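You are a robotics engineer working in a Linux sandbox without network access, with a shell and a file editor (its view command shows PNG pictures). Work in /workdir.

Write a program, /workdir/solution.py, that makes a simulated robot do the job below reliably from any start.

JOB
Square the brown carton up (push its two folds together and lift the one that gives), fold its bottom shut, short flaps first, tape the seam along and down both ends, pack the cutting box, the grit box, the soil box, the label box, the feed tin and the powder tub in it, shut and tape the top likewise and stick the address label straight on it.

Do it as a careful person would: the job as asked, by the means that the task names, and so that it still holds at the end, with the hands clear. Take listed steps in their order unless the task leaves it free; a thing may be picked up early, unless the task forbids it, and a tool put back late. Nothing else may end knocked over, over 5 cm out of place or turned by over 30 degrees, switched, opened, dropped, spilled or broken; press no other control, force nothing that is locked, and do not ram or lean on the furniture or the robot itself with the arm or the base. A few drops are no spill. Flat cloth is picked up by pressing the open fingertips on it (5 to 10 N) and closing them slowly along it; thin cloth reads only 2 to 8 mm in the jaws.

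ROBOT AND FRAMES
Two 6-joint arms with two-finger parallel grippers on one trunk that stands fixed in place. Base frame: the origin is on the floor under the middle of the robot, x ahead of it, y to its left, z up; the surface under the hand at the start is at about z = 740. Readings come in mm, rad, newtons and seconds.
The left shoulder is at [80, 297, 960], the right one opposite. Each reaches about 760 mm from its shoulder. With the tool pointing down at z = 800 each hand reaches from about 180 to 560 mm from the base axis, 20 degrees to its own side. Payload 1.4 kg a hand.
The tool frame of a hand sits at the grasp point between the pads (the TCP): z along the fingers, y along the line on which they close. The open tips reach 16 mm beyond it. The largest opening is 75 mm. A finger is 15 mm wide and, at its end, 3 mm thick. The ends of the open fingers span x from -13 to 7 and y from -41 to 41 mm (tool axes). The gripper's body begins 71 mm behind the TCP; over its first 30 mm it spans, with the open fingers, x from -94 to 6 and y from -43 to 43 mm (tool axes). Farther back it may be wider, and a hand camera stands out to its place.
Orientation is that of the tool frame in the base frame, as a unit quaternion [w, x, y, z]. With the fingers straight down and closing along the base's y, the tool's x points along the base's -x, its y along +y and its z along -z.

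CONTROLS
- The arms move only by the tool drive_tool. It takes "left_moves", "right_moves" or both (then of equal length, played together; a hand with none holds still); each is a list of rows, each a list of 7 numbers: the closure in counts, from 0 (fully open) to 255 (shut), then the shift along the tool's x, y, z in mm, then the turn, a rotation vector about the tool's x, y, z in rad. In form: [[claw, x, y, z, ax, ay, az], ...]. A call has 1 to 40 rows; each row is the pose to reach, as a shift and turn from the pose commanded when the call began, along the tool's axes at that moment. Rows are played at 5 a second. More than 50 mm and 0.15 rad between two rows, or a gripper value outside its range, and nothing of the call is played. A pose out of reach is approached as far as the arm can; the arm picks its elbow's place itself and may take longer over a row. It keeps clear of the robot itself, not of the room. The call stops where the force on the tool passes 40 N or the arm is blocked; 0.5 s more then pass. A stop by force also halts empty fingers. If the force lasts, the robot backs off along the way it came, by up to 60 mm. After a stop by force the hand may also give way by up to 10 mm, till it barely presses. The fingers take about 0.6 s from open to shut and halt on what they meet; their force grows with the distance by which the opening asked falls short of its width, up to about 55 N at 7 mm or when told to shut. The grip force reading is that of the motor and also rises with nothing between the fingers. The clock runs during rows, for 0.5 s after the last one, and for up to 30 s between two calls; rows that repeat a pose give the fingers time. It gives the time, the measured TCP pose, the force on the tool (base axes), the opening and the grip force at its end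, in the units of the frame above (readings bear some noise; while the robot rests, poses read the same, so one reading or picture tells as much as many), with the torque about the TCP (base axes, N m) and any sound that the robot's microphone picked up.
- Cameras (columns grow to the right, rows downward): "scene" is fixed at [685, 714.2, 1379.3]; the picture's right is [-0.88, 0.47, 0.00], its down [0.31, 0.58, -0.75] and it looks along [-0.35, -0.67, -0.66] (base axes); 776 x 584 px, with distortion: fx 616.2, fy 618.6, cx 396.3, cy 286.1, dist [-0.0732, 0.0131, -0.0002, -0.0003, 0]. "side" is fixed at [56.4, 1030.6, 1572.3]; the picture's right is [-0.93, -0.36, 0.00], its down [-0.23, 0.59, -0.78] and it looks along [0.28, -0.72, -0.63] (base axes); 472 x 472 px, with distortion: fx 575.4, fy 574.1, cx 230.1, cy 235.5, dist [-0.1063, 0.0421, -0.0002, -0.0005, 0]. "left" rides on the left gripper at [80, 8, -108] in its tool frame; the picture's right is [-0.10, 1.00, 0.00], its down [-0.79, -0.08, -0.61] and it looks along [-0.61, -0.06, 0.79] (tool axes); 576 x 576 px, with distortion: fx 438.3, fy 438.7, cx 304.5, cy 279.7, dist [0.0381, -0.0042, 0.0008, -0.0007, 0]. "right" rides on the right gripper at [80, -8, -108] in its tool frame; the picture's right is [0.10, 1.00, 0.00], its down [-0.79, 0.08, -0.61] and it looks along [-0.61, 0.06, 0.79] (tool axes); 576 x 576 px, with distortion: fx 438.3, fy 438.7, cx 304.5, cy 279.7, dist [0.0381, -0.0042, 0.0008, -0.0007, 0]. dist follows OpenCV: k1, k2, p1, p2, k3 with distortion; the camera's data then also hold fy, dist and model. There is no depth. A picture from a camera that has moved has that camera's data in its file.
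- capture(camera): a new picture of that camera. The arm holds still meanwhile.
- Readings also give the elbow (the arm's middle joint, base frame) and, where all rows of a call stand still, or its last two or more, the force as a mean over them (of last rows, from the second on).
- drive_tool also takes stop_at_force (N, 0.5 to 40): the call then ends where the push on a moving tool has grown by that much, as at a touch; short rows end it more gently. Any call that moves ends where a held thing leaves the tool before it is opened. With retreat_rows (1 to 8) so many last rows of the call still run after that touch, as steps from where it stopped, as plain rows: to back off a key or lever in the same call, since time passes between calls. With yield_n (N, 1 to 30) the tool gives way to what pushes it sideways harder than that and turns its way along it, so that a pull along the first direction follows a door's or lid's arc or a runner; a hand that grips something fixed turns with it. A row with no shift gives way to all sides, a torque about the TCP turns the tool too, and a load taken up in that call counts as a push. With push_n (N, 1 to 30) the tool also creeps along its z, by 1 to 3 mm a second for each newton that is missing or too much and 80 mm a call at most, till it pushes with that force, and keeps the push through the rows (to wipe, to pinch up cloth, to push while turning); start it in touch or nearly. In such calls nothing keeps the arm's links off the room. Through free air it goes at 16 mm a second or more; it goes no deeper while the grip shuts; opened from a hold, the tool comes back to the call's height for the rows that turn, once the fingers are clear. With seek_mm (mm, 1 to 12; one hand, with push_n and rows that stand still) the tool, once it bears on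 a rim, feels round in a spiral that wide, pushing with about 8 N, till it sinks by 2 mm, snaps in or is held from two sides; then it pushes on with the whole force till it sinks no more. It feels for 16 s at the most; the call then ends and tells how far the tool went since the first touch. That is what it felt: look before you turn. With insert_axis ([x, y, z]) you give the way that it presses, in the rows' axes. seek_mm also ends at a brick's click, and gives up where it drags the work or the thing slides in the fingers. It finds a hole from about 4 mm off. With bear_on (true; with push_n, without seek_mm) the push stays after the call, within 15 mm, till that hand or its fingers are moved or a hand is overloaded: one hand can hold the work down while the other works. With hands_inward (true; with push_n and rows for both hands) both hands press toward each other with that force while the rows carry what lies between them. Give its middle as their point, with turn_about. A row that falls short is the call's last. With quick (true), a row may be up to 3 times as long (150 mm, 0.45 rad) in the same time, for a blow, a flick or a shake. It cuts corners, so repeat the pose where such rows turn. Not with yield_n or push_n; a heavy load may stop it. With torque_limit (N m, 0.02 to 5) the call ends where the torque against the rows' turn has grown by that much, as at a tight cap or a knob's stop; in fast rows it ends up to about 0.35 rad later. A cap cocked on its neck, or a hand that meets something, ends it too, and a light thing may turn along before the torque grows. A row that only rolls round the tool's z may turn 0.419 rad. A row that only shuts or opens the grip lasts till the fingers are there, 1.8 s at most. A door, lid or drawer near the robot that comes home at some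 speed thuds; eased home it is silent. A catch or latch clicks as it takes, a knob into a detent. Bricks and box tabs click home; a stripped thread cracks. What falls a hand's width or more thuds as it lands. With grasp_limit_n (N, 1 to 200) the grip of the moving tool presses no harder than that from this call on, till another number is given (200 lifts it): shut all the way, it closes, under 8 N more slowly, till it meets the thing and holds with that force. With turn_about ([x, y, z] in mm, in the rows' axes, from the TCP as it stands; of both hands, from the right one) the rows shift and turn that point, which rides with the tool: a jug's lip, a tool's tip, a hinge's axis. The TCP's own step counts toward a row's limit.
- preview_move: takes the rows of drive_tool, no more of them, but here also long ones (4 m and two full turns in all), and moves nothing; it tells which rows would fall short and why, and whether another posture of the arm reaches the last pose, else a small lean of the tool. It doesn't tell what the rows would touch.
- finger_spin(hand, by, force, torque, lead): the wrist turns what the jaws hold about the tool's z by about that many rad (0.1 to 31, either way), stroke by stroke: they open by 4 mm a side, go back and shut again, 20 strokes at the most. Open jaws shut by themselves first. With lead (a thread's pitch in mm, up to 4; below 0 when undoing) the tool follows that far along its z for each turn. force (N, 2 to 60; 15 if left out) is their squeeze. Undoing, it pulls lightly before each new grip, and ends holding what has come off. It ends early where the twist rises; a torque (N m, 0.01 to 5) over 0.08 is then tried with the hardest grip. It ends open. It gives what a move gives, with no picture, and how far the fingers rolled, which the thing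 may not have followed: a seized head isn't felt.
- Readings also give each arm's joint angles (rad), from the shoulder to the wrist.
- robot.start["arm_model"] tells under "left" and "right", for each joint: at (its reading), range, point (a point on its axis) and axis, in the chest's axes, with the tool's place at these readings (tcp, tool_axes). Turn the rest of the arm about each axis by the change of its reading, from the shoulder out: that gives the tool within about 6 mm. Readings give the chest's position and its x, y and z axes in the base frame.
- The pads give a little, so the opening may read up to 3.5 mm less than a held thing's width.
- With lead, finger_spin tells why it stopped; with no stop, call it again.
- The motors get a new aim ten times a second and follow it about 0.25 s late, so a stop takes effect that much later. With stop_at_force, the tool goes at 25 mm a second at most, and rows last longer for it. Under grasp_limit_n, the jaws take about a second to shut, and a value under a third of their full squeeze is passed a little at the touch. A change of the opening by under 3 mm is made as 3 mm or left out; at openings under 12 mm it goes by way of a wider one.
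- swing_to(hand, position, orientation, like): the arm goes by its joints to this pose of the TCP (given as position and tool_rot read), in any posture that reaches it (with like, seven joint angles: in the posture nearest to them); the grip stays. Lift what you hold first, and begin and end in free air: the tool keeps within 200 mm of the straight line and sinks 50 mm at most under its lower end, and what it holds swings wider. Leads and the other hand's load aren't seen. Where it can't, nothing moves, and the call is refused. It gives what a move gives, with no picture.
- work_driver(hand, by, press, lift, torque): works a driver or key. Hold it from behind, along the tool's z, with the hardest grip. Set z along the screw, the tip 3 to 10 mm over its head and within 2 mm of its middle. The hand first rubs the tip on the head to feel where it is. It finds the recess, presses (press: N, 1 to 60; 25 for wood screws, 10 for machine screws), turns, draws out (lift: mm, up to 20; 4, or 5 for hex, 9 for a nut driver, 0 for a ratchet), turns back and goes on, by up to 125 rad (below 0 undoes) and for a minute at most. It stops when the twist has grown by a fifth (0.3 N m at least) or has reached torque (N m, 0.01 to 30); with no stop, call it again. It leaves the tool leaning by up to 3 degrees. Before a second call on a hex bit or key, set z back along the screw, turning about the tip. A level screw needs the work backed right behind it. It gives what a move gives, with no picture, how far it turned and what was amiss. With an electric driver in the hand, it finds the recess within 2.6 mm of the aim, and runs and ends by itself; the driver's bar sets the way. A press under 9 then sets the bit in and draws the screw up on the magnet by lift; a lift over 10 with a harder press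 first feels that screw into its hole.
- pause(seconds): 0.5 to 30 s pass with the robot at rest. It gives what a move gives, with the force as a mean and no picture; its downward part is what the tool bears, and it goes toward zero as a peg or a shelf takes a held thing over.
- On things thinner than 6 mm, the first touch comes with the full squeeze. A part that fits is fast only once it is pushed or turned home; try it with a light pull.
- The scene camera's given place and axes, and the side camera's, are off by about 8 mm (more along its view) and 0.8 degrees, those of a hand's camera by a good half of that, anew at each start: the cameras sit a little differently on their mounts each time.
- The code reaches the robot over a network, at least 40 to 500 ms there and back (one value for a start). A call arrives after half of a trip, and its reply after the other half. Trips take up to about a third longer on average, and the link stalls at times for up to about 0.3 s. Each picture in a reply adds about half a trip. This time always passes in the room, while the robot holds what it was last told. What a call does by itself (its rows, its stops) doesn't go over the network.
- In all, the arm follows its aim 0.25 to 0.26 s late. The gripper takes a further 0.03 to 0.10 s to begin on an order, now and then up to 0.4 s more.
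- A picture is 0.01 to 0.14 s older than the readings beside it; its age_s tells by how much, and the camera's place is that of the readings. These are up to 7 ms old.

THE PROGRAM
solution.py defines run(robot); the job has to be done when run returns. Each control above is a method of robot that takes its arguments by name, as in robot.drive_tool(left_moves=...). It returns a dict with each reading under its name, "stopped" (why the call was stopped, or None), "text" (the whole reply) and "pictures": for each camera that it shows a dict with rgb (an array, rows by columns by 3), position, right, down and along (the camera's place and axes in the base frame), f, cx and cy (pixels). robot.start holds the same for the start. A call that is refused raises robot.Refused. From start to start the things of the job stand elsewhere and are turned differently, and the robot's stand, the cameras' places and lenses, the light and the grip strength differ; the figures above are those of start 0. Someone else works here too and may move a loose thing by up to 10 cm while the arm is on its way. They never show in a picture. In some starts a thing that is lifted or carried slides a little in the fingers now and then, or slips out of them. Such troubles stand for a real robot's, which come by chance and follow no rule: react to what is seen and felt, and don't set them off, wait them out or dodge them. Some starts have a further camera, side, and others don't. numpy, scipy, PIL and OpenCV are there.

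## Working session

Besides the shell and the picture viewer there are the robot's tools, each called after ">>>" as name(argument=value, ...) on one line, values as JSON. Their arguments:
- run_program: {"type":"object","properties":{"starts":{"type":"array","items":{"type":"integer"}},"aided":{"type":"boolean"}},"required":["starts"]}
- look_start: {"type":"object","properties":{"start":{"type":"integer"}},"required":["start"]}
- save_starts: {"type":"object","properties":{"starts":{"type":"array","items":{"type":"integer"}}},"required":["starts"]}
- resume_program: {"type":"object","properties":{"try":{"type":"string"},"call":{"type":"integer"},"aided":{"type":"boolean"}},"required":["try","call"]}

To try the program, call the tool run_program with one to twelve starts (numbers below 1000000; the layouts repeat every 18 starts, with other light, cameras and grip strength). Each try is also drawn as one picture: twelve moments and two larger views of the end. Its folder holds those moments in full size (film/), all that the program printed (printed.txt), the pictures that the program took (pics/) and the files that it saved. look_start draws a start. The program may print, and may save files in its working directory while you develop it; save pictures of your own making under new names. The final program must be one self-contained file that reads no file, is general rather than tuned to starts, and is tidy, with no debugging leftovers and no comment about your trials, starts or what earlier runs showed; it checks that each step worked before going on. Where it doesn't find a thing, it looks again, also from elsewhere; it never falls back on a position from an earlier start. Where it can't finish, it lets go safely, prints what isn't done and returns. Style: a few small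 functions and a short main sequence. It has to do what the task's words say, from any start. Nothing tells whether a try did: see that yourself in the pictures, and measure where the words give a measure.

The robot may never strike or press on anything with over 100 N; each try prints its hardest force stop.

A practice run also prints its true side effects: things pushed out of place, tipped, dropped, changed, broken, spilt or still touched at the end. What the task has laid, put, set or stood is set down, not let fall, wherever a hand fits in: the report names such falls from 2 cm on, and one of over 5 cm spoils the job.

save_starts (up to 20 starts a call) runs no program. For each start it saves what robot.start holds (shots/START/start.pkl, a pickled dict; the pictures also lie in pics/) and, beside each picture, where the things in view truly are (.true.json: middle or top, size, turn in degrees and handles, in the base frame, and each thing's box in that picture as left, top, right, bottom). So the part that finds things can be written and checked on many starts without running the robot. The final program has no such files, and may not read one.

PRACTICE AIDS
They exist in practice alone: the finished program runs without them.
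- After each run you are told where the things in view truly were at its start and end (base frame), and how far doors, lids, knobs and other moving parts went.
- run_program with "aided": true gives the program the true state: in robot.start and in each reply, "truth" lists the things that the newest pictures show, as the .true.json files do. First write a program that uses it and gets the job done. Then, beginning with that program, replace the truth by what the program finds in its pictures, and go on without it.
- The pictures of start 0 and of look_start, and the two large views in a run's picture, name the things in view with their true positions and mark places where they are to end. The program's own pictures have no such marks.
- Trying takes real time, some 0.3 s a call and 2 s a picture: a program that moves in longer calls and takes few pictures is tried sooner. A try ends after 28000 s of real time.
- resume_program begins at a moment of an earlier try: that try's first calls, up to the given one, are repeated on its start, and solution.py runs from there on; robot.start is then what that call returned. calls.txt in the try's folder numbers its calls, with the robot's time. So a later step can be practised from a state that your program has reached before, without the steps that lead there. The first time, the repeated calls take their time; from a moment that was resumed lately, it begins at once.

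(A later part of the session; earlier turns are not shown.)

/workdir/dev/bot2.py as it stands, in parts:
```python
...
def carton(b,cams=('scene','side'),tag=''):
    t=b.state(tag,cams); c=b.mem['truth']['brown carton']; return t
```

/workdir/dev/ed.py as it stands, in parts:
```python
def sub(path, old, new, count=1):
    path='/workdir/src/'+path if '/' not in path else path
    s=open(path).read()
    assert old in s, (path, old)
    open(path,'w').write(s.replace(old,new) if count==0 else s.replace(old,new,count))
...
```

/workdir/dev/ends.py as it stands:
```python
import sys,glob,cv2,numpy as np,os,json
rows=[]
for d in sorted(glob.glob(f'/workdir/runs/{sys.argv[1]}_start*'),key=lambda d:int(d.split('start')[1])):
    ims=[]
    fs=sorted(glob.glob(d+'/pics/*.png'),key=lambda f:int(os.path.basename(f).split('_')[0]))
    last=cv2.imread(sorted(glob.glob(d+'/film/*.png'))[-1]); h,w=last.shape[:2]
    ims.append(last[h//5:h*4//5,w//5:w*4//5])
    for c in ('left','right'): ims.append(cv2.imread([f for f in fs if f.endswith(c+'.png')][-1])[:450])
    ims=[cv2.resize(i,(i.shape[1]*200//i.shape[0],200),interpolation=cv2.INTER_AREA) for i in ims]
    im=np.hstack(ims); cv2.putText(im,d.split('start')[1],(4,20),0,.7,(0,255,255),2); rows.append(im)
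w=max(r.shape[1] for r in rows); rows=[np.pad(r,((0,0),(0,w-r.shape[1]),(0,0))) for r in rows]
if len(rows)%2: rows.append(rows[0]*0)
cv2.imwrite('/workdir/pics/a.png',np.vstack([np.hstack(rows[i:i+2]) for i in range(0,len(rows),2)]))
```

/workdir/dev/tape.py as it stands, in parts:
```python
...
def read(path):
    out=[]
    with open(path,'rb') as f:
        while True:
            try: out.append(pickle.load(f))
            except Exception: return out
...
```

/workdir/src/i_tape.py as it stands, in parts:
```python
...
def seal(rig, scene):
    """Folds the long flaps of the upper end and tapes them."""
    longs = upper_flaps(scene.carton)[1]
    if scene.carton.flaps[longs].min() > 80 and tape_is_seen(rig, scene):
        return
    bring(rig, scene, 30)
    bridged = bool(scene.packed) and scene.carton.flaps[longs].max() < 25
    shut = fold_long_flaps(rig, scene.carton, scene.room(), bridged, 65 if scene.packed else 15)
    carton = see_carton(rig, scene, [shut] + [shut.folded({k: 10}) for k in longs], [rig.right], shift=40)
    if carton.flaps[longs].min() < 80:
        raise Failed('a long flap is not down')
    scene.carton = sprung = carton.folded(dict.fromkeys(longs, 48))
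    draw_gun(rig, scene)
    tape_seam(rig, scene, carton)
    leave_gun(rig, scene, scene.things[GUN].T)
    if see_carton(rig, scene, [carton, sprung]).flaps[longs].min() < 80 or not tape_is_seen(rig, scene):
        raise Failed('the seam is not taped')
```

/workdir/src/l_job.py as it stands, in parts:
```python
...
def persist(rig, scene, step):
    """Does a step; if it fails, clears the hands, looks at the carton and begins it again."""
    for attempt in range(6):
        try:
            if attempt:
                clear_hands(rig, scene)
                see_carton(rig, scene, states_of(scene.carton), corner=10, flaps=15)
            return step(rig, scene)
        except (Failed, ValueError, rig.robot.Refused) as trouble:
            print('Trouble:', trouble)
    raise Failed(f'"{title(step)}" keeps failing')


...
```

View /workdir/pics/a.png

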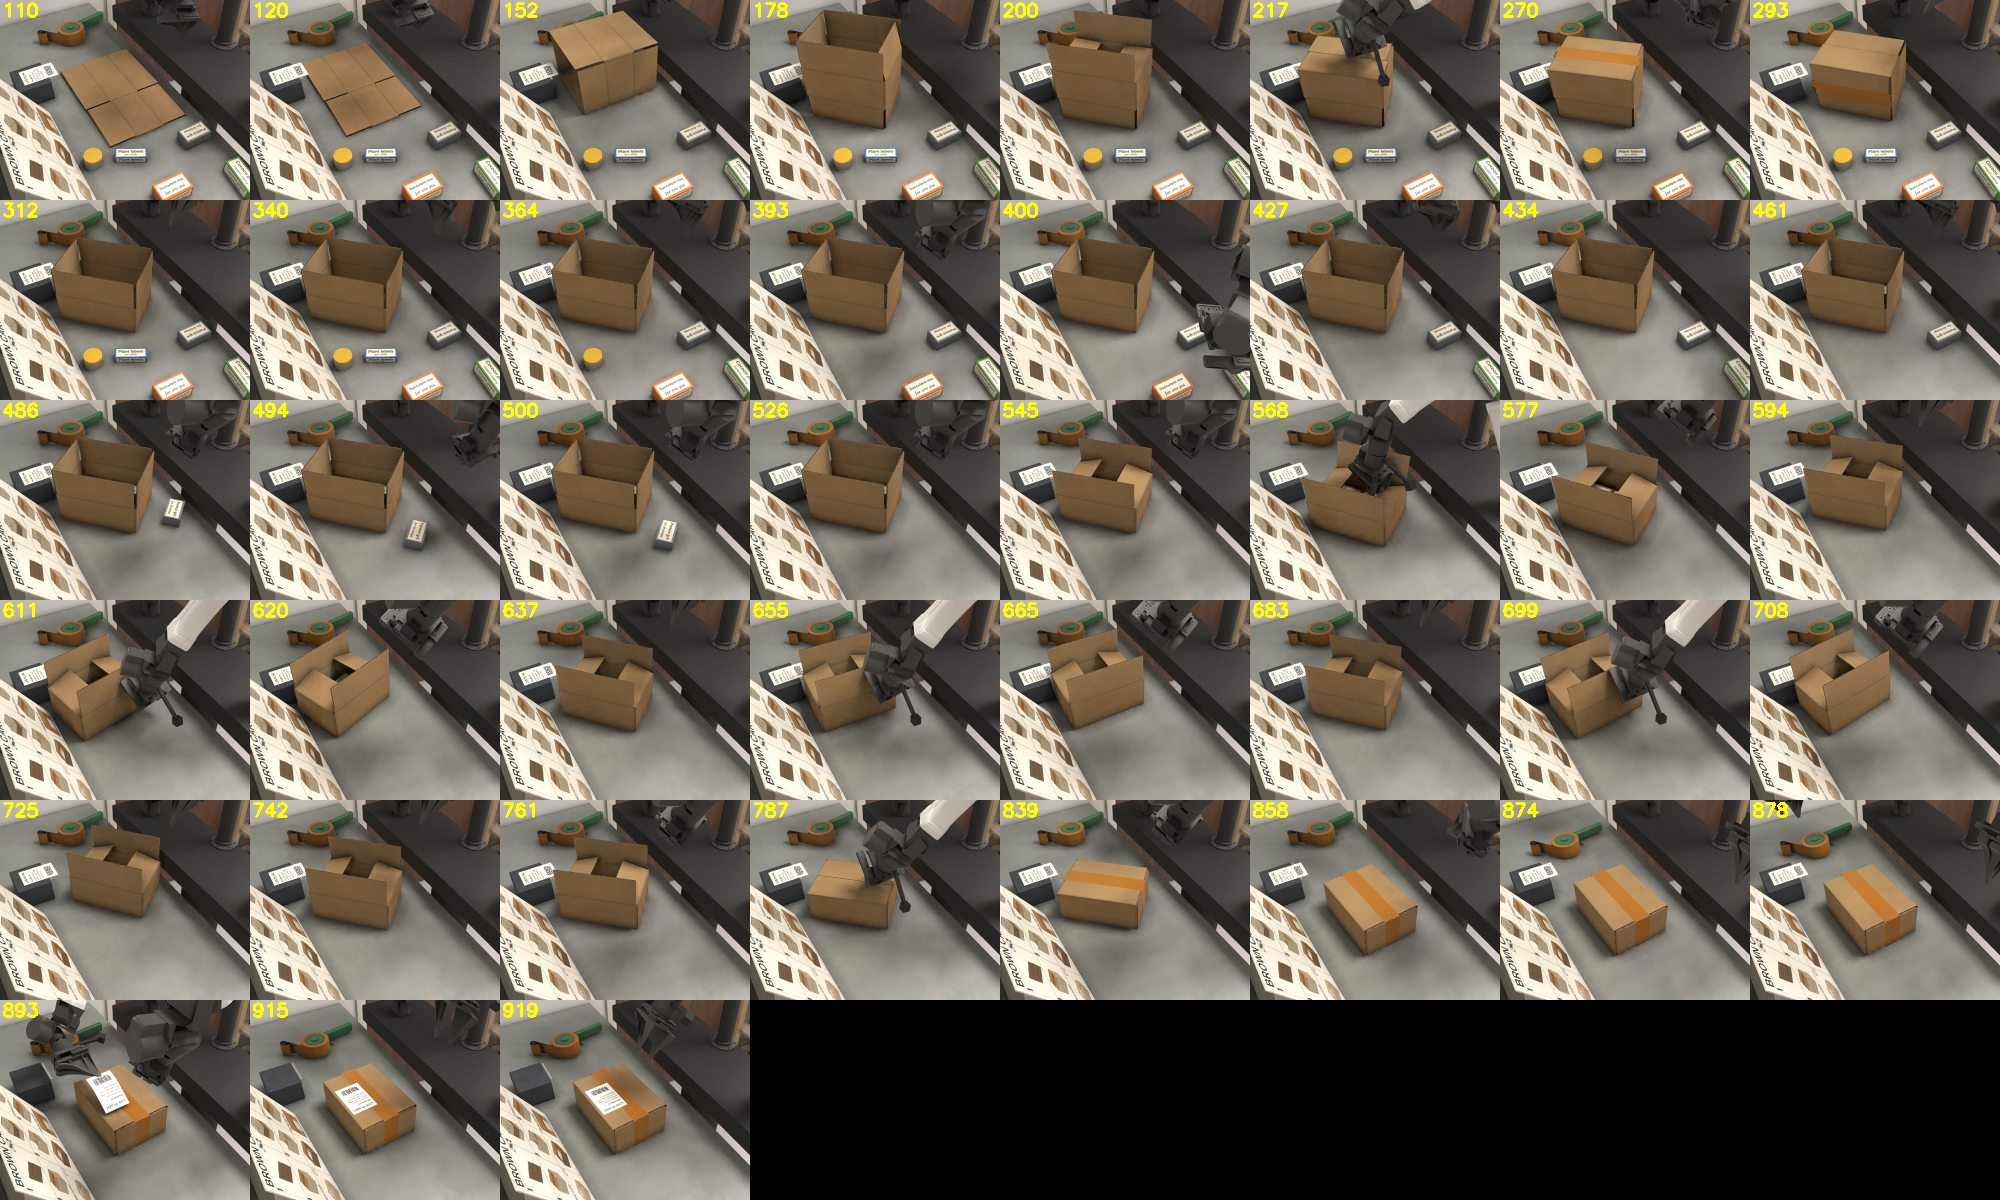

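```bash
cd /workdir/dev; cat > /tmp/e.py <<'E'
from ed import *
sub('i_tape.py',"bridged = bool(scene.packed) and scene.carton.flaps[longs].max() < 25","bridged = bool(scene.packed) and scene.carton.flaps[longs].min() < 25")
sub('l_job.py',"for attempt in range(6):","for attempt in range(7):")
E
PYTHONPATH=. python3 /tmp/e.py; cd ..; python3 dev/build.py; python3 dev/lint.py solution.py; diff /tmp/solution_v180.py solution.py; cp solution.py /tmp/solution_v181.py; python3 -c "import ast;ast.parse(open('solution.py').read())"
```

```text
2441 lines
undefined set()
235 functions; longest [(41, 'adjust'), (38, 'route'), (33, 'stand_up'), (31, 'fold_long_flaps'), (28, 'lead_flaps'), (28, 'grasp'), (27, 'tracks'), (27, 'carry')]
lines >140: 23 max 155
[]
1373c1373
<     spots = A(list(itertools.product(range(372, 443, 10), range(-100, 1, 10), range(130, 147, 4))), float)
---
>     spots = A(list(itertools.product(range(372, 433, 10), range(-100, 1, 10), range(130, 147, 4))), float)
1377c1377
<     return frames[(cost + (np.maximum(0, 95 - scene.on_table(pos(frames))) / 8) ** 2).argmin()]
---
>     return frames[(cost + (np.maximum(0, 122 - scene.on_table(pos(frames))) / 8) ** 2).argmin()]
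1846c1846
<     """Presses the tape's end on the right wall and draws it up over the edge; gives the carton where the wall was felt."""
---
>     """Presses the tape's end on the right wall and draws it up to the edge; gives the carton where the wall was felt."""
1861d1860
<             roll(rig, felt, (-END - 3, -6, 82), (-END - 1, 7, 80), (-END + 25, 5, 78))
1866a1866,1879
> def mount(rig, carton, stop):
>     """Takes the roller over the right edge and along the top to a stop; begins again higher if it is held back."""
>     way = seam_of(carton)
>     for rise in (0, 12, 24):
>         roll(rig, carton, (-END - 3, rise - 6, 82), (-END - 1, rise + 7, 80), (-END + 25, rise + 5, 78))
>         if rig.right.ahead @ way > -15:
>             roll(rig, carton, (-END + 25, 0, 78), stop, down=6)
>             if rig.right.ahead @ way > -25:
>                 return
>         print('The roller is held back at the edge')
>     roll(rig, carton, (-END - 10, 20, 80))
>     raise Failed('the roller does not get on to the top')
> 
> 
1888c1901
<     roll(rig, carton, (-END + 25, 0, 78), easiest_of((-40, 0, 65), (-40, 0, 72), (-45, 0, 78), (-60, 0, 78), (-75, 0, 78), partner=left.aim), down=6)
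---
>     mount(rig, carton, easiest_of((-40, 0, 65), (-40, 0, 72), (-45, 0, 78), (-60, 0, 78), (-75, 0, 78), partner=left.aim))
1958c1971
<     bridged = bool(scene.packed) and scene.carton.flaps[longs].max() < 25
---
>     bridged = bool(scene.packed) and scene.carton.flaps[longs].min() < 25
2402c2415
<     for attempt in range(6):
---
>     for attempt in range(7):
```

>>> run_program(starts=[3010,20006,500017,61008,8019,900012])

```text
start 3010: the program ran to its end; ended at 1374 s after 719 calls; force stops 0; side effects: none; picture: runs/181_start3010/film.png
truly, at the start (base frame, mm): brown carton middle [427.0, -56.0, 742.0], turned -83.0 degrees; cutting box middle [509.0, 241.0, 760.0], turned 22.0 degrees; brown carton inside top [383.0, -62.0, 828.0], turned -83.0 degrees; grit box middle [430.0, 145.0, 759.0], turned 157.0 degrees; soil box middle [635.0, 305.0, 760.0], turned -121.0 degrees; label box middle [516.0, 332.0, 752.0], turned -4.0 degrees; feed tin middle [683.0, 80.0, 759.0], turned 33.0 degrees; powder tub middle [594.0, 162.0, 760.0], turned 90.0 degrees; address label middle [814.0, -263.0, 815.0], turned -83.0 degrees; brown carton front bottom flap middle [334.0, -68.0, 742.0], turned to 0.0 degrees (shut 90.0, open 0.0); brown carton left bottom flap middle [333.0, -33.0, 749.0], turned to 0.0 degrees (shut 90.0, open 0.0); brown carton back bottom flap middle [356.0, -237.0, 752.0], turned to 0.0 degrees (shut 90.0, open 0.0); brown carton left wall middle [422.0, -21.0, 749.0], turned to 2.0 degrees (shut 90.0, open 0.0); brown carton back wall middle [449.0, -225.0, 752.0], turned to 178.0 degrees (shut 90.0, open 0.0); brown carton front top flap middle [520.0, -44.0, 742.0], turned to 0.0 degrees (shut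 90.0, open 0.0); brown carton left top flap middle [512.0, -10.0, 749.0], turned to 0.0 degrees (shut 90.0, open 0.0)
truly, at the end (base frame, mm): brown carton middle [509.0, 37.0, 792.0], turned -80.0 degrees; address label middle [463.0, 35.0, 845.0], turned 10.0 degrees; brown carton left top flap middle [407.0, 102.0, 839.0], turned to 90.0 degrees (shut 90.0, open 0.0); brown carton left wall middle [401.0, 145.0, 792.0], turned to 92.1 degrees (shut 90.0, open 0.0); brown carton back top flap middle [379.0, 20.0, 843.0], turned to 89.9 degrees (shut 90.0, open 0.0); brown carton right top flap middle [438.0, -52.0, 839.0], turned to 90.0 degrees (shut 90.0, open 0.0); brown carton right wall middle [444.0, -95.0, 792.0], turned to 92.1 degrees (shut 90.0, open 0.0); brown carton back wall middle [337.0, 13.0, 792.0], turned to 87.9 degrees (shut 90.0, open 0.0); brown carton front top flap middle [466.0, 30.0, 843.0], turned to 90.2 degrees (shut 90.0, open 0.0)
truly, parts that move: brown carton front bottom flap turns from 90 (shut) to 0 (open) degrees: 0 at the start, -5.8 to 90.4 on the way, 90 at the end; brown carton left bottom flap turns from 90 (shut) to 0 (open) degrees: 0 at the start, 0 to 158.7 on the way, 89.7 at the end; brown carton back bottom flap turns from 90 (shut) to 0 (open) degrees: 0 at the start, -4.4 to 90.4 on the way, 90 at the end; brown carton left wall turns from 90 (shut) to 0 (open) degrees: 2 at the start, 2 to 135 on the way, 92.1 at the end; brown carton back wall turns from 90 (shut) to 0 (open) degrees: 178 at the start, 45 to 178 on the way, 87.9 at the end; brown carton front top flap turns from 90 (shut) to 0 (open) degrees: 0 at the start, 0 to 90.3 on the way, 90.2 at the end; brown carton left top flap turns from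 90 (shut) to 0 (open) degrees: 0 at the start, -1.5 to 126.3 on the way, 90 at the end; brown carton right bottom flap turns from 90 (shut) to 0 (open) degrees: -0 at the start, -0 to 149.8 on the way, 89.7 at the end
Trouble: something slipped out of the left hand
The roller is held back at the edge

start 20006: the program ran to its end; ended at 1198 s after 661 calls; force stops 0; side effects: none; picture: runs/181_start20006/film.png
truly, at the start (base frame, mm): brown carton middle [486.0, -33.0, 742.0], turned -108.0 degrees; cutting box middle [404.0, 311.0, 760.0], turned 5.0 degrees; brown carton inside top [444.0, -19.0, 828.0], turned -108.0 degrees; grit box middle [399.0, 203.0, 759.0], turned -82.0 degrees; soil box middle [487.0, 405.0, 760.0], turned -9.0 degrees; label box middle [524.0, 255.0, 752.0], turned 12.0 degrees; feed tin middle [362.0, 410.0, 759.0], turned 39.0 degrees; powder tub middle [618.0, 302.0, 760.0], turned 150.0 degrees; address label middle [658.0, -227.0, 815.0], turned -101.0 degrees; brown carton front bottom flap middle [397.0, -4.0, 742.0], turned to 0.0 degrees (shut 90.0, open 0.0); brown carton left bottom flap middle [412.0, 28.0, 749.0], turned to 0.0 degrees (shut 90.0, open 0.0); brown carton back bottom flap middle [344.0, -165.0, 752.0], turned to 0.0 degrees (shut 90.0, open 0.0); brown carton right bottom flap middle [337.0, -200.0, 745.0], turned to -0.0 degrees (shut 90.0, open 0.0); brown carton left wall middle [497.0, 0.0, 749.0], turned to 2.0 degrees (shut 90.0, open 0.0); brown carton back wall middle [433.0, -194.0, 752.0], turned to 178.0 degrees (shut 90.0, open 0.0); brown carton right wall middle [422.0, -228.0, 745.0], turned to 2.0 degrees (shut 90.0, open 0.0)
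truly, at the end (base frame, mm): brown carton middle [516.0, 68.0, 792.0], turned -81.0 degrees; address label middle [470.0, 65.0, 845.0], turned 9.0 degrees; brown carton left top flap middle [416.0, 135.0, 839.0], turned to 90.0 degrees (shut 90.0, open 0.0); brown carton left wall middle [411.0, 178.0, 792.0], turned to 92.1 degrees (shut 90.0, open 0.0); brown carton back top flap middle [387.0, 54.0, 843.0], turned to 89.9 degrees (shut 90.0, open 0.0); brown carton back wall middle [344.0, 47.0, 792.0], turned to 87.9 degrees (shut 90.0, open 0.0); brown carton front top flap middle [474.0, 61.0, 843.0], turned to 90.2 degrees (shut 90.0, open 0.0); brown carton right wall middle [449.0, -63.0, 792.0], turned to 92.1 degrees (shut 90.0, open 0.0); brown carton right top flap middle [444.0, -20.0, 839.0], turned to 90.0 degrees (shut 90.0, open 0.0)
truly, parts that move: brown carton front bottom flap turns from 90 (shut) to 0 (open) degrees: 0 at the start, -6 to 90.4 on the way, 90 at the end; brown carton left bottom flap turns from 90 (shut) to 0 (open) degrees: 0 at the start, 0 to 158 on the way, 89.7 at the end; brown carton back bottom flap turns from 90 (shut) to 0 (open) degrees: 0 at the start, -4.2 to 90.4 on the way, 90 at the end; brown carton right bottom flap turns from 90 (shut) to 0 (open) degrees: -0 at the start, -0 to 150.5 on the way, 89.7 at the end; brown carton left wall turns from 90 (shut) to 0 (open) degrees: 2 at the start, 2 to 101.3 on the way, 92.1 at the end; brown carton back wall turns from 90 (shut) to 0 (open) degrees: 178 at the start, 45 to 178 on the way, 87.9 at the end; brown carton right wall turns from 90 (shut) to 0 (open) degrees: 2 at the start, 2 to 135 on the way, 92.1 at the end; brown carton back top flap turns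 from 90 (shut) to 0 (open) degrees: 0 at the start, 0 to 90.3 on the way, 89.9 at the end

start 500017: the program ran to its end; ended at 3609 s after 2091 calls; force stops 0; side effects: none; picture: runs/181_start500017/film.png
truly, at the start (base frame, mm): brown carton middle [525.0, -135.0, 742.0], turned -90.0 degrees; cutting box middle [449.0, 236.0, 760.0], turned 109.0 degrees; brown carton inside top [480.0, -135.0, 828.0], turned -90.0 degrees; grit box middle [453.0, 90.0, 759.0], turned 177.0 degrees; soil box middle [636.0, 256.0, 760.0], turned 85.0 degrees; label box middle [370.0, 52.0, 752.0], turned -86.0 degrees; feed tin middle [598.0, 145.0, 759.0], turned -66.0 degrees; powder tub middle [729.0, 236.0, 760.0], turned 57.0 degrees; address label middle [750.0, -360.0, 815.0], turned -90.0 degrees; brown carton left bottom flap middle [435.0, -100.0, 749.0], turned to 0.0 degrees (shut 90.0, open 0.0); brown carton front bottom flap middle [431.0, -135.0, 742.0], turned to 0.0 degrees (shut 90.0, open 0.0); brown carton left wall middle [525.0, -100.0, 749.0], turned to 2.0 degrees (shut 90.0, open 0.0); brown carton back bottom flap middle [431.0, -305.0, 752.0], turned to 0.0 degrees (shut 90.0, open 0.0); brown carton right bottom flap middle [435.0, -340.0, 745.0], turned to -0.0 degrees (shut 90.0, open 0.0); brown carton back wall middle [525.0, -305.0, 752.0], turned to 178.0 degrees (shut 90.0, open 0.0); brown carton left top flap middle [615.0, -100.0, 749.0], turned to 0.0 degrees (shut 90.0, open 0.0)
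truly, at the end (base frame, mm): brown carton middle [513.0, 88.0, 792.0], turned -41.0 degrees; cutting box middle [376.0, 24.0, 767.0], turned -36.0 degrees; brown carton inside top [457.0, 22.0, 748.0], turned -41.0 degrees; grit box middle [489.0, 136.0, 766.0], turned 139.0 degrees; soil box middle [462.0, -27.0, 776.0], turned 142.0 degrees; label box middle [449.0, 49.0, 758.0], turned 137.0 degrees; feed tin middle [535.0, 33.0, 766.0], turned -23.0 degrees; powder tub middle [554.0, -18.0, 767.0], turned 56.0 degrees; address label middle [750.0, -360.0, 815.0], turned -90.0 degrees; brown carton left top flap middle [365.0, 100.0, 882.0], turned to -1.4 degrees (shut 90.0, open 0.0); brown carton back top flap middle [404.0, -47.0, 886.0], turned to 0.4 degrees (shut 90.0, open 0.0); brown carton left wall middle [366.0, 100.0, 792.0], turned to 88.5 degrees (shut 90.0, open 0.0); brown carton front top flap middle [513.0, 87.0, 886.0], turned to 1.4 degrees (shut 90.0, open 0.0); brown carton back wall middle [404.0, -47.0, 792.0], turned to 91.5 degrees (shut 90.0, open 0.0); green tape gun middle [504.0, -537.0, 769.0], turned 36.0 degrees; brown carton left bottom flap middle [399.0, 73.0, 745.0], turned to 89.7 degrees (shut 90.0, open 0.0)
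truly, parts that move: brown carton left bottom flap turns from 90 (shut) to 0 (open) degrees: 0 at the start, -1.3 to 158.6 on the way, 89.7 at the end; brown carton front bottom flap turns from 90 (shut) to 0 (open) degrees: 0 at the start, -1 to 90.5 on the way, 90 at the end; brown carton left wall turns from 90 (shut) to 0 (open) degrees: 2 at the start, 2 to 102.7 on the way, 88.5 at the end; brown carton back bottom flap turns from 90 (shut) to 0 (open) degrees: 0 at the start, -3.4 to 90.4 on the way, 90 at the end; brown carton right bottom flap turns from 90 (shut) to 0 (open) degrees: -0 at the start, -0 to 154.1 on the way, 89.7 at the end; brown carton back wall turns from 90 (shut) to 0 (open) degrees: 178 at the start, 45 to 178 on the way, 91.5 at the end; brown carton left top flap turns from 90 (shut) to 0 (open) degrees: 0 at the start, -7.5 to 1.7 on the way, -1.4 at the end; brown carton front top flap turns from 90 (shut) to 0 (open) degrees: 0 at the start, -1.5 to 7.2 on the way, 1.4 at the end
Trouble: the carton is not seen
Trouble: not all goods are packed
Trouble: not all goods are packed
Trouble: not all goods are packed
Trouble: the right arm does not get where it should
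Trouble: the right arm does not get where it should
Trouble: the right arm does not get where it should
Trouble: the right arm does not get where it should
Given up because "pack" keeps failing. Not done: pack, fold in, seal, put gun back, label carton

start 61008: the program ran to its end; ended at 1440 s after 744 calls; force stops 0; side effects: none; picture: runs/181_start61008/film.png
truly, at the start (base frame, mm): brown carton middle [325.0, 15.0, 742.0], turned -90.0 degrees; cutting box middle [208.0, 409.0, 760.0], turned 83.0 degrees; brown carton inside top [280.0, 15.0, 828.0], turned -90.0 degrees; grit box middle [230.0, 225.0, 759.0], turned 0.0 degrees; soil box middle [389.0, 348.0, 760.0], turned 179.0 degrees; label box middle [424.0, 193.0, 752.0], turned 152.0 degrees; feed tin middle [524.0, 159.0, 759.0], turned 12.0 degrees; powder tub middle [535.0, 385.0, 760.0], turned 158.0 degrees; address label middle [550.0, -210.0, 815.0], turned -90.0 degrees; brown carton left bottom flap middle [235.0, 50.0, 749.0], turned to 0.0 degrees (shut 90.0, open 0.0); brown carton left wall middle [325.0, 50.0, 749.0], turned to 2.0 degrees (shut 90.0, open 0.0); brown carton front bottom flap middle [231.0, 15.0, 742.0], turned to 0.0 degrees (shut 90.0, open 0.0); brown carton left top flap middle [415.0, 50.0, 749.0], turned to 0.0 degrees (shut 90.0, open 0.0); brown carton front top flap middle [419.0, 15.0, 742.0], turned to 0.0 degrees (shut 90.0, open 0.0); brown carton back bottom flap middle [231.0, -155.0, 752.0], turned to 0.0 degrees (shut 90.0, open 0.0); brown carton back wall middle [325.0, -155.0, 752.0], turned to 178.0 degrees (shut 90.0, open 0.0)
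truly, at the end (base frame, mm): brown carton middle [486.0, 53.0, 792.0], turned -82.0 degrees; address label middle [443.0, 46.0, 845.0], turned 8.0 degrees; green tape gun middle [356.0, -410.0, 769.0], turned 10.0 degrees; brown carton left top flap middle [386.0, 121.0, 839.0], turned to 89.9 degrees (shut 90.0, open 0.0); brown carton left wall middle [382.0, 164.0, 792.0], turned to 91.8 degrees (shut 90.0, open 0.0); brown carton back top flap middle [356.0, 39.0, 843.0], turned to 90.0 degrees (shut 90.0, open 0.0); brown carton right top flap middle [412.0, -35.0, 839.0], turned to 89.9 degrees (shut 90.0, open 0.0); brown carton right wall middle [417.0, -78.0, 792.0], turned to 91.8 degrees (shut 90.0, open 0.0); brown carton back wall middle [313.0, 33.0, 792.0], turned to 88.2 degrees (shut 90.0, open 0.0); brown carton front top flap middle [443.0, 47.0, 843.0], turned to 90.2 degrees (shut 90.0, open 0.0)
truly, parts that move: brown carton left bottom flap turns from 90 (shut) to 0 (open) degrees: 0 at the start, 0 to 154.5 on the way, 89.7 at the end; brown carton left wall turns from 90 (shut) to 0 (open) degrees: 2 at the start, 2 to 100.5 on the way, 91.8 at the end; brown carton front bottom flap turns from 90 (shut) to 0 (open) degrees: 0 at the start, -2 to 90.3 on the way, 90 at the end; brown carton left top flap turns from 90 (shut) to 0 (open) degrees: 0 at the start, -1.5 to 114.2 on the way, 89.9 at the end; brown carton front top flap turns from 90 (shut) to 0 (open) degrees: 0 at the start, 0 to 90.3 on the way, 90.2 at the end; brown carton back bottom flap turns from 90 (shut) to 0 (open) degrees: 0 at the start, -1.4 to 90.3 on the way, 90 at the end; brown carton back wall turns from 90 (shut) to 0 (open) degrees: 178 at the start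, 45 to 178 on the way, 88.2 at the end; brown carton right bottom flap turns from 90 (shut) to 0 (open) degrees: -0 at the start, -0 to 155 on the way, 89.7 at the end
Trouble: the tape does not catch

start 8019: the program ran to its end; ended at 2025 s after 854 calls; force stops 0; side effects: none; picture: runs/181_start8019/film.png
truly, at the start (base frame, mm): brown carton middle [426.0, 5.0, 742.0], turned -95.0 degrees; cutting box middle [416.0, 270.0, 760.0], turned 87.0 degrees; brown carton inside top [381.0, 9.0, 828.0], turned -95.0 degrees; grit box middle [380.0, 394.0, 759.0], turned -21.0 degrees; soil box middle [521.0, 325.0, 760.0], turned -108.0 degrees; label box middle [645.0, 331.0, 752.0], turned 131.0 degrees; feed tin middle [634.0, 173.0, 759.0], turned -127.0 degrees; powder tub middle [761.0, 382.0, 760.0], turned 107.0 degrees; address label middle [736.0, -245.0, 815.0], turned -95.0 degrees; brown carton front bottom flap middle [332.0, 14.0, 742.0], turned to 0.0 degrees (shut 90.0, open 0.0); brown carton left bottom flap middle [339.0, 48.0, 749.0], turned to 0.0 degrees (shut 90.0, open 0.0); brown carton back bottom flap middle [317.0, -156.0, 752.0], turned to 0.0 degrees (shut 90.0, open 0.0); brown carton left wall middle [429.0, 40.0, 749.0], turned to 2.0 degrees (shut 90.0, open 0.0); brown carton right bottom flap middle [318.0, -191.0, 745.0], turned to -0.0 degrees (shut 90.0, open 0.0); brown carton back wall middle [411.0, -164.0, 752.0], turned to 178.0 degrees (shut 90.0, open 0.0); brown carton right wall middle [408.0, -199.0, 745.0], turned to 2.0 degrees (shut 90.0, open 0.0)
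truly, at the end (base frame, mm): brown carton middle [470.0, 3.0, 792.0], turned -41.0 degrees; grit box middle [433.0, -9.0, 765.0], turned -44.0 degrees; soil box middle [433.0, -146.0, 767.0], turned 137.0 degrees; powder tub middle [499.0, -115.0, 767.0], turned 45.0 degrees; address label middle [736.0, -245.0, 815.0], turned -95.0 degrees; brown carton back top flap middle [380.0, -103.0, 869.0], turned to 53.1 degrees (shut 90.0, open 0.0); brown carton back wall middle [357.0, -129.0, 792.0], turned to 90.9 degrees (shut 90.0, open 0.0); brown carton right top flap middle [472.0, -115.0, 841.0], turned to 88.1 degrees (shut 90.0, open 0.0); brown carton left top flap middle [355.0, -11.0, 841.0], turned to 88.1 degrees (shut 90.0, open 0.0); brown carton front top flap middle [447.0, -23.0, 869.0], turned to 53.1 degrees (shut 90.0, open 0.0); brown carton right wall middle [505.0, -144.0, 792.0], turned to 89.1 degrees (shut 90.0, open 0.0); brown carton left wall middle [322.0, 17.0, 792.0], turned to 89.1 degrees (shut 90.0, open 0.0); green tape gun middle [579.0, -427.0, 767.0], turned 157.0 degrees; brown carton right bottom flap middle [472.0, -115.0, 745.0], turned to 89.7 degrees (shut 90.0, open 0.0)
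truly, parts that move: brown carton front bottom flap turns from 90 (shut) to 0 (open) degrees: 0 at the start, -5.3 to 90.5 on the way, 90 at the end; brown carton left bottom flap turns from 90 (shut) to 0 (open) degrees: 0 at the start, 0 to 159 on the way, 89.7 at the end; brown carton back bottom flap turns from 90 (shut) to 0 (open) degrees: 0 at the start, -4 to 90.5 on the way, 90 at the end; brown carton left wall turns from 90 (shut) to 0 (open) degrees: 2 at the start, 2 to 100.6 on the way, 89.1 at the end; brown carton right bottom flap turns from 90 (shut) to 0 (open) degrees: -0 at the start, -0 to 150.5 on the way, 89.7 at the end; brown carton back wall turns from 90 (shut) to 0 (open) degrees: 178 at the start, 45 to 178 on the way, 90.9 at the end; brown carton right wall turns from 90 (shut) to 0 (open) degrees: 2 at the start, 2 to 135 on the way, 89.1 at the end; brown carton back top flap turns from 90 (shut) to 0 (open) degrees: 0 at the start, 0 to 90.3 on the way, 53.1 at the end
Trouble: something slipped out of the right hand
Trouble: the tape gun is not seen
Trouble: the tape gun is not seen
Trouble: the tape gun is not seen
Trouble: the tape gun is not seen
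Trouble: the tape gun is not seen
Trouble: the tape gun is not seen
Trouble: the tape gun is not seen
Trouble: the tape gun is not seen
Trouble: the tape gun is not seen
Given up because "seal" keeps failing. Not done: seal, put gun back, label carton

start 900012: the program ran to its end; ended at 1268 s after 695 calls; force stops 0; side effects: none; picture: runs/181_start900012/film.png
truly, at the start (base frame, mm): brown carton middle [425.0, -35.0, 742.0], turned -90.0 degrees; cutting box middle [314.0, 261.0, 760.0], turned -176.0 degrees; brown carton inside top [380.0, -35.0, 828.0], turned -90.0 degrees; grit box middle [474.0, 246.0, 759.0], turned 12.0 degrees; soil box middle [460.0, 351.0, 760.0], turned -116.0 degrees; label box middle [349.0, 157.0, 752.0], turned 29.0 degrees; feed tin middle [294.0, 351.0, 759.0], turned 139.0 degrees; powder tub middle [589.0, 201.0, 760.0], turned -7.0 degrees; address label middle [650.0, -260.0, 815.0], turned -90.0 degrees; brown carton left bottom flap middle [335.0, 0.0, 749.0], turned to 0.0 degrees (shut 90.0, open 0.0); brown carton front bottom flap middle [331.0, -35.0, 742.0], turned to 0.0 degrees (shut 90.0, open 0.0); brown carton left wall middle [425.0, 0.0, 749.0], turned to 2.0 degrees (shut 90.0, open 0.0); brown carton back bottom flap middle [331.0, -205.0, 752.0], turned to 0.0 degrees (shut 90.0, open 0.0); brown carton right bottom flap middle [335.0, -240.0, 745.0], turned to -0.0 degrees (shut 90.0, open 0.0); brown carton back wall middle [425.0, -205.0, 752.0], turned to 178.0 degrees (shut 90.0, open 0.0); brown carton right wall middle [425.0, -240.0, 745.0], turned to 2.0 degrees (shut 90.0, open 0.0)
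truly, at the end (base frame, mm): brown carton middle [486.0, 29.0, 792.0], turned -81.0 degrees; address label middle [443.0, 24.0, 845.0], turned 10.0 degrees; brown carton left top flap middle [389.0, 93.0, 839.0], turned to 90.0 degrees (shut 90.0, open 0.0); brown carton left wall middle [382.0, 136.0, 792.0], turned to 89.2 degrees (shut 90.0, open 0.0); brown carton right top flap middle [412.0, -63.0, 839.0], turned to 90.0 degrees (shut 90.0, open 0.0); green tape gun middle [459.0, -458.0, 769.0], turned 11.0 degrees; brown carton right wall middle [419.0, -105.0, 792.0], turned to 89.2 degrees (shut 90.0, open 0.0); brown carton back top flap middle [357.0, 8.0, 843.0], turned to 90.0 degrees (shut 90.0, open 0.0); brown carton front top flap middle [443.0, 23.0, 843.0], turned to 90.2 degrees (shut 90.0, open 0.0); brown carton back wall middle [315.0, 1.0, 792.0], turned to 90.8 degrees (shut 90.0, open 0.0)
truly, parts that move: brown carton left bottom flap turns from 90 (shut) to 0 (open) degrees: 0 at the start, 0 to 156.5 on the way, 89.7 at the end; brown carton front bottom flap turns from 90 (shut) to 0 (open) degrees: 0 at the start, -4.5 to 90.5 on the way, 90 at the end; brown carton left wall turns from 90 (shut) to 0 (open) degrees: 2 at the start, 2 to 99.6 on the way, 89.2 at the end; brown carton back bottom flap turns from 90 (shut) to 0 (open) degrees: 0 at the start, -3 to 90.5 on the way, 90 at the end; brown carton right bottom flap turns from 90 (shut) to 0 (open) degrees: -0 at the start, -0 to 152.2 on the way, 89.7 at the end; brown carton back wall turns from 90 (shut) to 0 (open) degrees: 178 at the start, 45 to 178 on the way, 90.8 at the end; brown carton right wall turns from 90 (shut) to 0 (open) degrees: 2 at the start, 2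 to 135 on the way, 89.2 at the end; brown carton back top flap turns from 90 (shut) to 0 (open) degrees: 0 at the start, -0.3 to 90.3 on the way, 90 at the end
Trouble: something slipped out of the right hand
Trouble: something slipped out of the left hand
```

```bash
cd /workdir; python3 dev/ends.py 181; cat src/j_pack.py
```

```text
# ---------------------------------------------------------------- packing

# The places in the carton: away from the robot, and along the seam.
GOODS = {'powder tub': (17, -93), 'label box': (-4, 26), 'feed tin': (54, -49),
         'soil box': (-52, -69), 'cutting box': (-57, 34), 'grit box': (53, 25)}


def spins(item):
    """The turns that leave an item as it is."""
    return pose(R=turn(Z, np.arange(0, 360, 20 if item.half[0] == item.half[1] else 180)))


def grips(item):
    """Hand poses in an item's frame, and how ill each suits."""
    length, width, height = item.half
    ways = A(list(itertools.product(np.r_[-56, -48, -42, -36, -30:31:10], np.unique(A([-1, -.5, 0, .5, 1]) * (length - 12) * (length > width)))))
    points = ways[:, 1:] * X + max(height - 12, 5) * Z
    return placed(points, turn(Y, ways[:, 0]) @ DOWN, (-1, 0, 7)), norm(ways / (50, 40)) ** 2


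def reach_costs(rig, arm, poses, boxes, width):
    return rig.strain(arm, poses.reshape(-1, 4, 4), boxes, width=width, partner=False, point=BEYOND).reshape(poses.shape[:-2])


def open_for(item):
    return min(75, 2 * item.half[1] + 30)


def table_holds(rig, arm, item, frames, room, rolls=(0,)):
    """For an item at each of the frames and each grip: the best hand pose and its cost."""
    rolls = np.repeat(rolls, len(spins(item)))
    stances = np.resize(spins(item), (len(rolls), 4, 4)) @ placed(5 * Z, turn(X, rolls), 5 * Z)
    poses = (frames[:, None] @ stances)[:, None] @ grips(item)[0][:, None]
    costs = np.maximum(*[reach_costs(rig, arm, moved(poses, lift * Z), room, open_for(item)) for lift in (0, 55)])
    costs += np.outer(1 + 2 * grips(item)[1], (rolls / 8) ** 2)
    return np.take_along_axis(poses, costs.argmin(2)[..., None, None, None], 2)[:, :, 0], costs.min(2)


def shaft(carton):
    """Thick walls round the inside of the open carton."""
    return [box(carton.wall(k) @ pose((15 - CARD / 2, 0, np.sign(carton.T[2, 2]) * FLAP / 2)), (30, (WIDTH, LENGTH)[k % 2], HEIGHT + FLAP))
            for k in range(4)]


def packing_paths(rig, arm, item, carton, boxes):
    """For each grip the best way down between the flaps to the item's place, and its cost."""
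    (across, along), (_, width, height), frame = GOODS[item.name], item.half, level_frame(carton)
    side, rolls, (holds, dislike) = np.sign(across), A([0, 9, 18]), grips(item)
    edge = (across - side * width, along, TABLE + 9)
    rests = frame @ placed(A(edge), turn(Y, -side * rolls), (-side * width, 0, -height)) @ pose(R=turn(Z, 90))
    finals = (rests[:, None] @ spins(item)).reshape(-1, 4, 4) @ holds[:, None]
    sides, ends = boxes + shaft(carton)[1::2], shaft(carton)[::2]
    costs = sum(reach_costs(rig, arm, finals, near, 2 * width + 8) for near in (sides, ends)) + np.repeat(rolls / 18, len(spins(item)))
    picks = np.argsort(costs, axis=1)[:, :2]
    finals, costs = np.take_along_axis(finals, picks[..., None, None], 1), np.take_along_axis(costs, picks, 1)
    lifts, shifts, leans = A([(220, 1, 1), (145, 1, .6), (85, 1, .2), (46, 0, 0), (0, 0, 0)]).T[..., None]
    outward = np.cross(unit(pos(frame) - (60, 300 * arm.side, 0)), Z)
    paths = A([pose(pos(finals)[:, :, None] + lifts * Z + shifts * times(ori(frame), (-.4 * across, shift, 0)),
                    rot(np.radians(lean * leans) * outward) @ ori(finals)[:, :, None]) for shift in (-20, 0, 20) for lean in (0, 25)])
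    paths = np.moveaxis(paths, 0, 1).reshape(len(holds), -1, 5, 4, 4)
    costs = np.tile(costs, 6) + reach_costs(rig, arm, paths[:, :, :3], sides + ends, 2 * width + 8).max(2) + np.repeat([0, .3] * 3, 2)
    return paths[np.arange(len(holds)), costs.argmin(1)], costs.min(1) + dislike


def spare_places(scene, item, keep_off, near, count):
    """Free places for an item on the table, those nearest to a point first, and how cramped they are."""
    spots = A(list(itertools.product(range(200, 681, 20), range(-100, 501, 20), (0,) if len(spins(item)) > 2 else (0, 45, 90, 135))), float)
    frames = flat_pose(spots, item.T[2, 3])
    points = apply(frames[:, None], rim(item.half))
    cramped = (np.maximum(0, 26 - clearance(points, scene.boxes(item.name), table=False).min(1)) / 8) ** 2
    cramped += (np.maximum(0, -clearance(points, keep_off, table=False).min(1)) / 4) ** 2 + (np.maximum(0, -scene.on_table(points).min(1)) / 4) ** 2
    cramped += norm(pos(frames) - near) / 200
    best = np.argsort(cramped)[:count // len(spins(item))]
    return frames[best], cramped[best]


def table_takes(rig, item, boxes):
    return {arm: table_holds(rig, arm, item, item.T[None], boxes, (0, -9, 9, -17, 17)) for arm in rig.arms}


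def plan_shift(rig, scene, item, takes, keep_off, near, inward=None):
    """An arm, its grip and its path to a spare place, from where the item is easy to take again or to pack."""
    frames, cramped = spare_places(scene, item, keep_off, near, 200)
    puts, options = {arm: table_holds(rig, arm, item, frames, scene.boxes(item.name)) for arm in rig.arms}, []
    onward = np.min([(puts[arm][1] + (inward[arm] if inward else grips(item)[1])).min(1) for arm in rig.arms], axis=0)
    for arm, (poses, costs) in takes.items():
        total = costs + puts[arm][1] + (onward + cramped)[:, None] + grips(item)[1]
        i, k = np.unravel_index(total.argmin(), total.shape)
        path = moved(puts[arm][0][i, k], A([[55], [1]]) * Z)
        options.append(Record(cost=total[i, k] + 4, arm=arm, grip=inv(item.T) @ poses[0, k], path=path, place=frames[i]))
    return cheapest(rig, scene, item, options)


def cheapest(rig, scene, item, plans):
    """The best of the plans, counting how hard it is for the arm to get from its rest to the item and on from there."""
    for plan in plans:
        over = moved(item.T @ plan.grip, 55 * Z)
        plan.cost += sum(min(40, rig.route(plan.arm, end, over, scene.boxes(item.name), False)[1] / 3) for end in (rest_pose(plan.arm), plan.path[0]))
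    return min(plans, key=lambda plan: plan.cost)


def plan_packing(rig, scene, item):
    """An arm, its grip and its path into the carton, or else to a place from where the item can be packed."""
    takes, options, inward = table_takes(rig, item, scene.boxes(item.name)), [], {}
    for arm, (poses, costs) in takes.items():
        paths, inward[arm] = packing_paths(rig, arm, item, scene.carton, scene.room(item.name) + packed_boxes(scene))
        k = (costs[0] + inward[arm]).argmin()
        options.append(Record(cost=costs[0, k] + inward[arm][k], arm=arm, grip=inv(item.T) @ poses[0, k], path=paths[k], place=None))
    best = cheapest(rig, scene, item, options)
    if best.cost < 15 + 10 * item.shifts:
        return best
    return min(best, plan_shift(rig, scene, item, takes, [], pos(scene.carton.T), inward), key=lambda plan: plan.cost)


def packed_boxes(scene):
    frame = level_frame(scene.carton)
    return [box(frame @ pose((*GOODS[name], TABLE + 8 + SIZES[name][2] / 2), turn(Z, 90)), A(SIZES[name]) - 8) for name in scene.packed]


def easiest(rig, scene, names):
    """The item that is easiest to take, with a liking for the order of the names."""
    def cost(item):
        return min((table_holds(rig, arm, item, item.T[None], scene.boxes(item.name), (0, -17, 17))[1][0] + grips(item)[1]).min()
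                   for arm in rig.arms) + 2 * names.index(item.name)
    return min((scene.things[name] for name in names), key=cost)


def grasp(rig, scene, arm, name, grip, width, force):
    """Takes a thing with the hand at a pose in its frame, if it is still in its place; otherwise finds it anew."""
    item, before = scene.things[name], scene.things[name].T

    def unmoved(seen):
        return seen and norm(pos(seen.T) - pos(before)) < 12 and apart(ori(seen.T), ori(before)) < 10
    arm.width, arm.point = min(75, width + 30), np.zeros(3)
    rig.travel(arm, moved(before @ grip, 55 * Z), scene.boxes(), rest=1)
    seen = refit([rig.shoot(arm.hand)], item)
    if unmoved(seen):
        item.T = between(before, seen.T, .7)
    elif unmoved(see_thing(rig, scene, name)):
        rig.travel(arm, moved(item.T @ grip, 55 * Z), scene.boxes())
    else:
        return False
    rig.move({arm: moved(item.T @ grip, 28 * Z)}, speed=80)
    rig.settle(arm, within=1.5, tries=2)
    rig.move({arm: item.T @ grip}, speed=50)
    rig.settle(arm, within=2, tries=1)
    rig.grip(arm, 0, grasp_limit_n=force)
    note('grip', name, arm.opening, width)  # DEV
    arm.least, arm.hold = width - 9, grip @ pose(pos(inv(item.T @ grip) @ arm.T) * (1, 0, 1))
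    if -7 < arm.opening - width < 7 + 28 * abs(grip[2, 1]):
        arm.held = item
        return True
    rig.grip(arm, min(75, width + 30), grasp_limit_n=200)
    rig.move({arm: moved(arm.aim, 55 * Z)})
    see_thing(rig, scene, name)
    return False


def let_go(rig, arm, width):
    arm.held, arm.load, arm.weight = None, [], 0
    rig.grip(arm, min(75, width), grasp_limit_n=200)


def in_carton(scene, item):
    local = apply(inv(scene.carton.T), pos(item.T))
    return item.name in GOODS and scene.carton.T[2, 2] < -.5 and (np.abs(local[:2]) < (LENGTH / 2, WIDTH / 2)).all()


def find_dropped(rig, scene, arm):
    """Finds what has slipped out of a hand, in the carton or on the table."""
    item, T = arm.held, arm.T @ inv(arm.hold)
    item.T, item.slips = flat_pose(A([*pos(T)[:2], heading(T[:3, 0])]), TABLE + item.half[2]), item.slips + 1
    let_go(rig, arm, 2 * item.half[1] + 8)
    if not in_carton(scene, item):
        see_thing(rig, scene, item.name)
    elif T[2, 3] > TABLE + HEIGHT + FLAP:
        with contextlib.suppress(Failed):
            see_thing(rig, scene, item.name)
    if in_carton(scene, item):
        scene.packed.append(scene.things.pop(item.name).name)


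def ease_down(rig, arm, goal):
    """Lowers what is held; if it lands on a neighbour, feels round for the gap."""
    rig.move({arm: moved(goal, 12 * Z)}, speed=40, rest=1)
    for bearing in range(0, 720, 80):
        height = arm.T[2, 3] - goal[2, 3]
        if height < 19:
            break
        note('feel', round(height))  # DEV
        rig.move({arm: moved(goal, (height - 12) * Z + times(turn(Z, bearing), (8 + bearing / 60) * X))}, speed=40, rest=1)
    rig.move({arm: moved(arm.aim, (max(goal[2, 3], arm.T[2, 3] - 19) - arm.aim[2, 3]) * Z)}, speed=40, rest=1)


def release(rig, arm, width):
    """Opens the jaws a little and draws them off; if the thing has come along, sets it down again and opens them wider."""
    at, jaws = moved(arm.aim, max(0, arm.T[2, 3] - arm.aim[2, 3] - 4) * Z), arm.aim[:3, 1]
    for play in (8, 18, 30):
        let_go(rig, arm, width + play)
        rig.move({arm: moved(at, np.outer((20, 50), Z) - 20 * jaws[2] * jaws)}, speed=70)
        if play < 30:
            rig.grip(arm, 0, grasp_limit_n=9)
            if arm.opening < 12:
                return let_go(rig, arm, 0)
            note('came along', arm.opening)  # DEV
            rig.move({arm: at}, speed=60)


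def transfer(rig, scene, item, plan):
    """Takes an item and sets it down at the end of the plan's path."""
    arm, (length, width, height) = plan.arm, item.half
    park(rig, rig.other(arm), scene.boxes())
    note('cost', item.name[:4] + arm.hand[0] + ('' if plan.place is None else '>'), plan.cost)  # DEV
    deeper = min(17 * abs(plan.grip[2, 1]) + 2 * item.slips, height - 12)
    if not grasp(rig, scene, arm, item.name, moved(plan.grip, -deeper * Z), 2 * width, min(14 + 5 * item.slips, 26)):
        return
    arm.load = [(*apply(inv(plan.grip), x * (length - width) * X), np.hypot(width, height)) for x in (-1, 0, 1)]
    path = plan.path @ inv(plan.grip) @ arm.hold
    rig.move({arm: moved(arm.aim, 55 * Z)}, speed=100)
    rig.travel(arm, path[0], scene.boxes(item.name), speed=170)
    if plan.place is None:
        rig.move({arm: path[:-2]}, speed=90)
    rig.move({arm: path[-2]}, speed=60)
    rig.settle(arm, within=2, tries=2)
    ease_down(rig, arm, path[-1])
    release(rig, arm, 2 * width)
    if plan.place is None:
        rig.move({arm: path[-3::-1]}, speed=90)
        scene.packed.append(scene.things.pop(item.name).name)
    else:
        item.T, item.shifts = plan.place, item.shifts + scene.carton.flaps.any()


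def packing_spot(scene):
    """A free place near the carton's own from where the left hand reaches all of its floor."""
    frames = moved(scene.spot, A(list(itertools.product(range(-40, 21, 10), range(0, 81, 10), [0]))))
    cost = norm(pos(frames) - pos(scene.spot)) / 40 + (np.maximum(0, norm(pos(frames) - (60, 300, 0)) - 478) / 12) ** 2
    cost += crowding(frames, rim(A([90, 125])), scene.room(*GOODS), 35) / 3 + crowding(frames, rim(A([90, 125])), scene.room(), 25)
    cost += crowding(frames, rim(A([90, 125])), [item for name, item in scene.things.items() if name in GOODS], 75) / 20
    return frames[(cost + (np.maximum(0, 95 - scene.on_table(pos(frames))) / 8) ** 2).argmin()]


def pack(rig, scene):
    for _ in range(20):
        names = [name for name in GOODS if name in scene.things]
        if not names:
            return
        bring(rig, scene, 22, packing_spot(scene))
        item = easiest(rig, scene, names)
        transfer(rig, scene, item, plan_packing(rig, scene, item))
        see_carton(rig, scene, shift=40, flaps=10)
    raise Failed('not all goods are packed')


def working_zone(scene, goal):
    """Boxes round where the carton and the hands will pass."""
    flat = [box(T, (450, 200, 300)) for T in between(scene.carton.T, goal.T, (.5, 1))] + [box(goal.T, (510, 200, 120))]
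    return flat + [box(scene.spot @ pose((x, y, TABLE)), (across, along, 200)) for x, y, across, along in ((-35, 0, 330, 290), (0, -5, 94, 354))]


def make_room(rig, scene):
    """Lays the gun ready and moves goods out of the carton's way."""
    fixed = scene.room(GUN, *GOODS)
    scene.spot = work_spot(scene, fixed)
    zone = working_zone(scene, elbow_room(scene, fixed))
    scene.handy = handy_place(rig, scene, zone)
    shift_gun(rig, scene, scene.handy)
    park(rig, rig.right, scene.boxes())
    for _ in range(8):
        names = [name for name, item in scene.things.items() if name in GOODS and clearance(apply(item.T, rim(item.half)), zone, False).min() < -10]
        if not names:
            return
        item = easiest(rig, scene, names)
        plan = plan_shift(rig, scene, item, table_takes(rig, item, scene.boxes(item.name)), zone, pos(item.T))
        if norm(pos(plan.place) - pos(item.T)) < 15:
            return
        transfer(rig, scene, item, plan)
```

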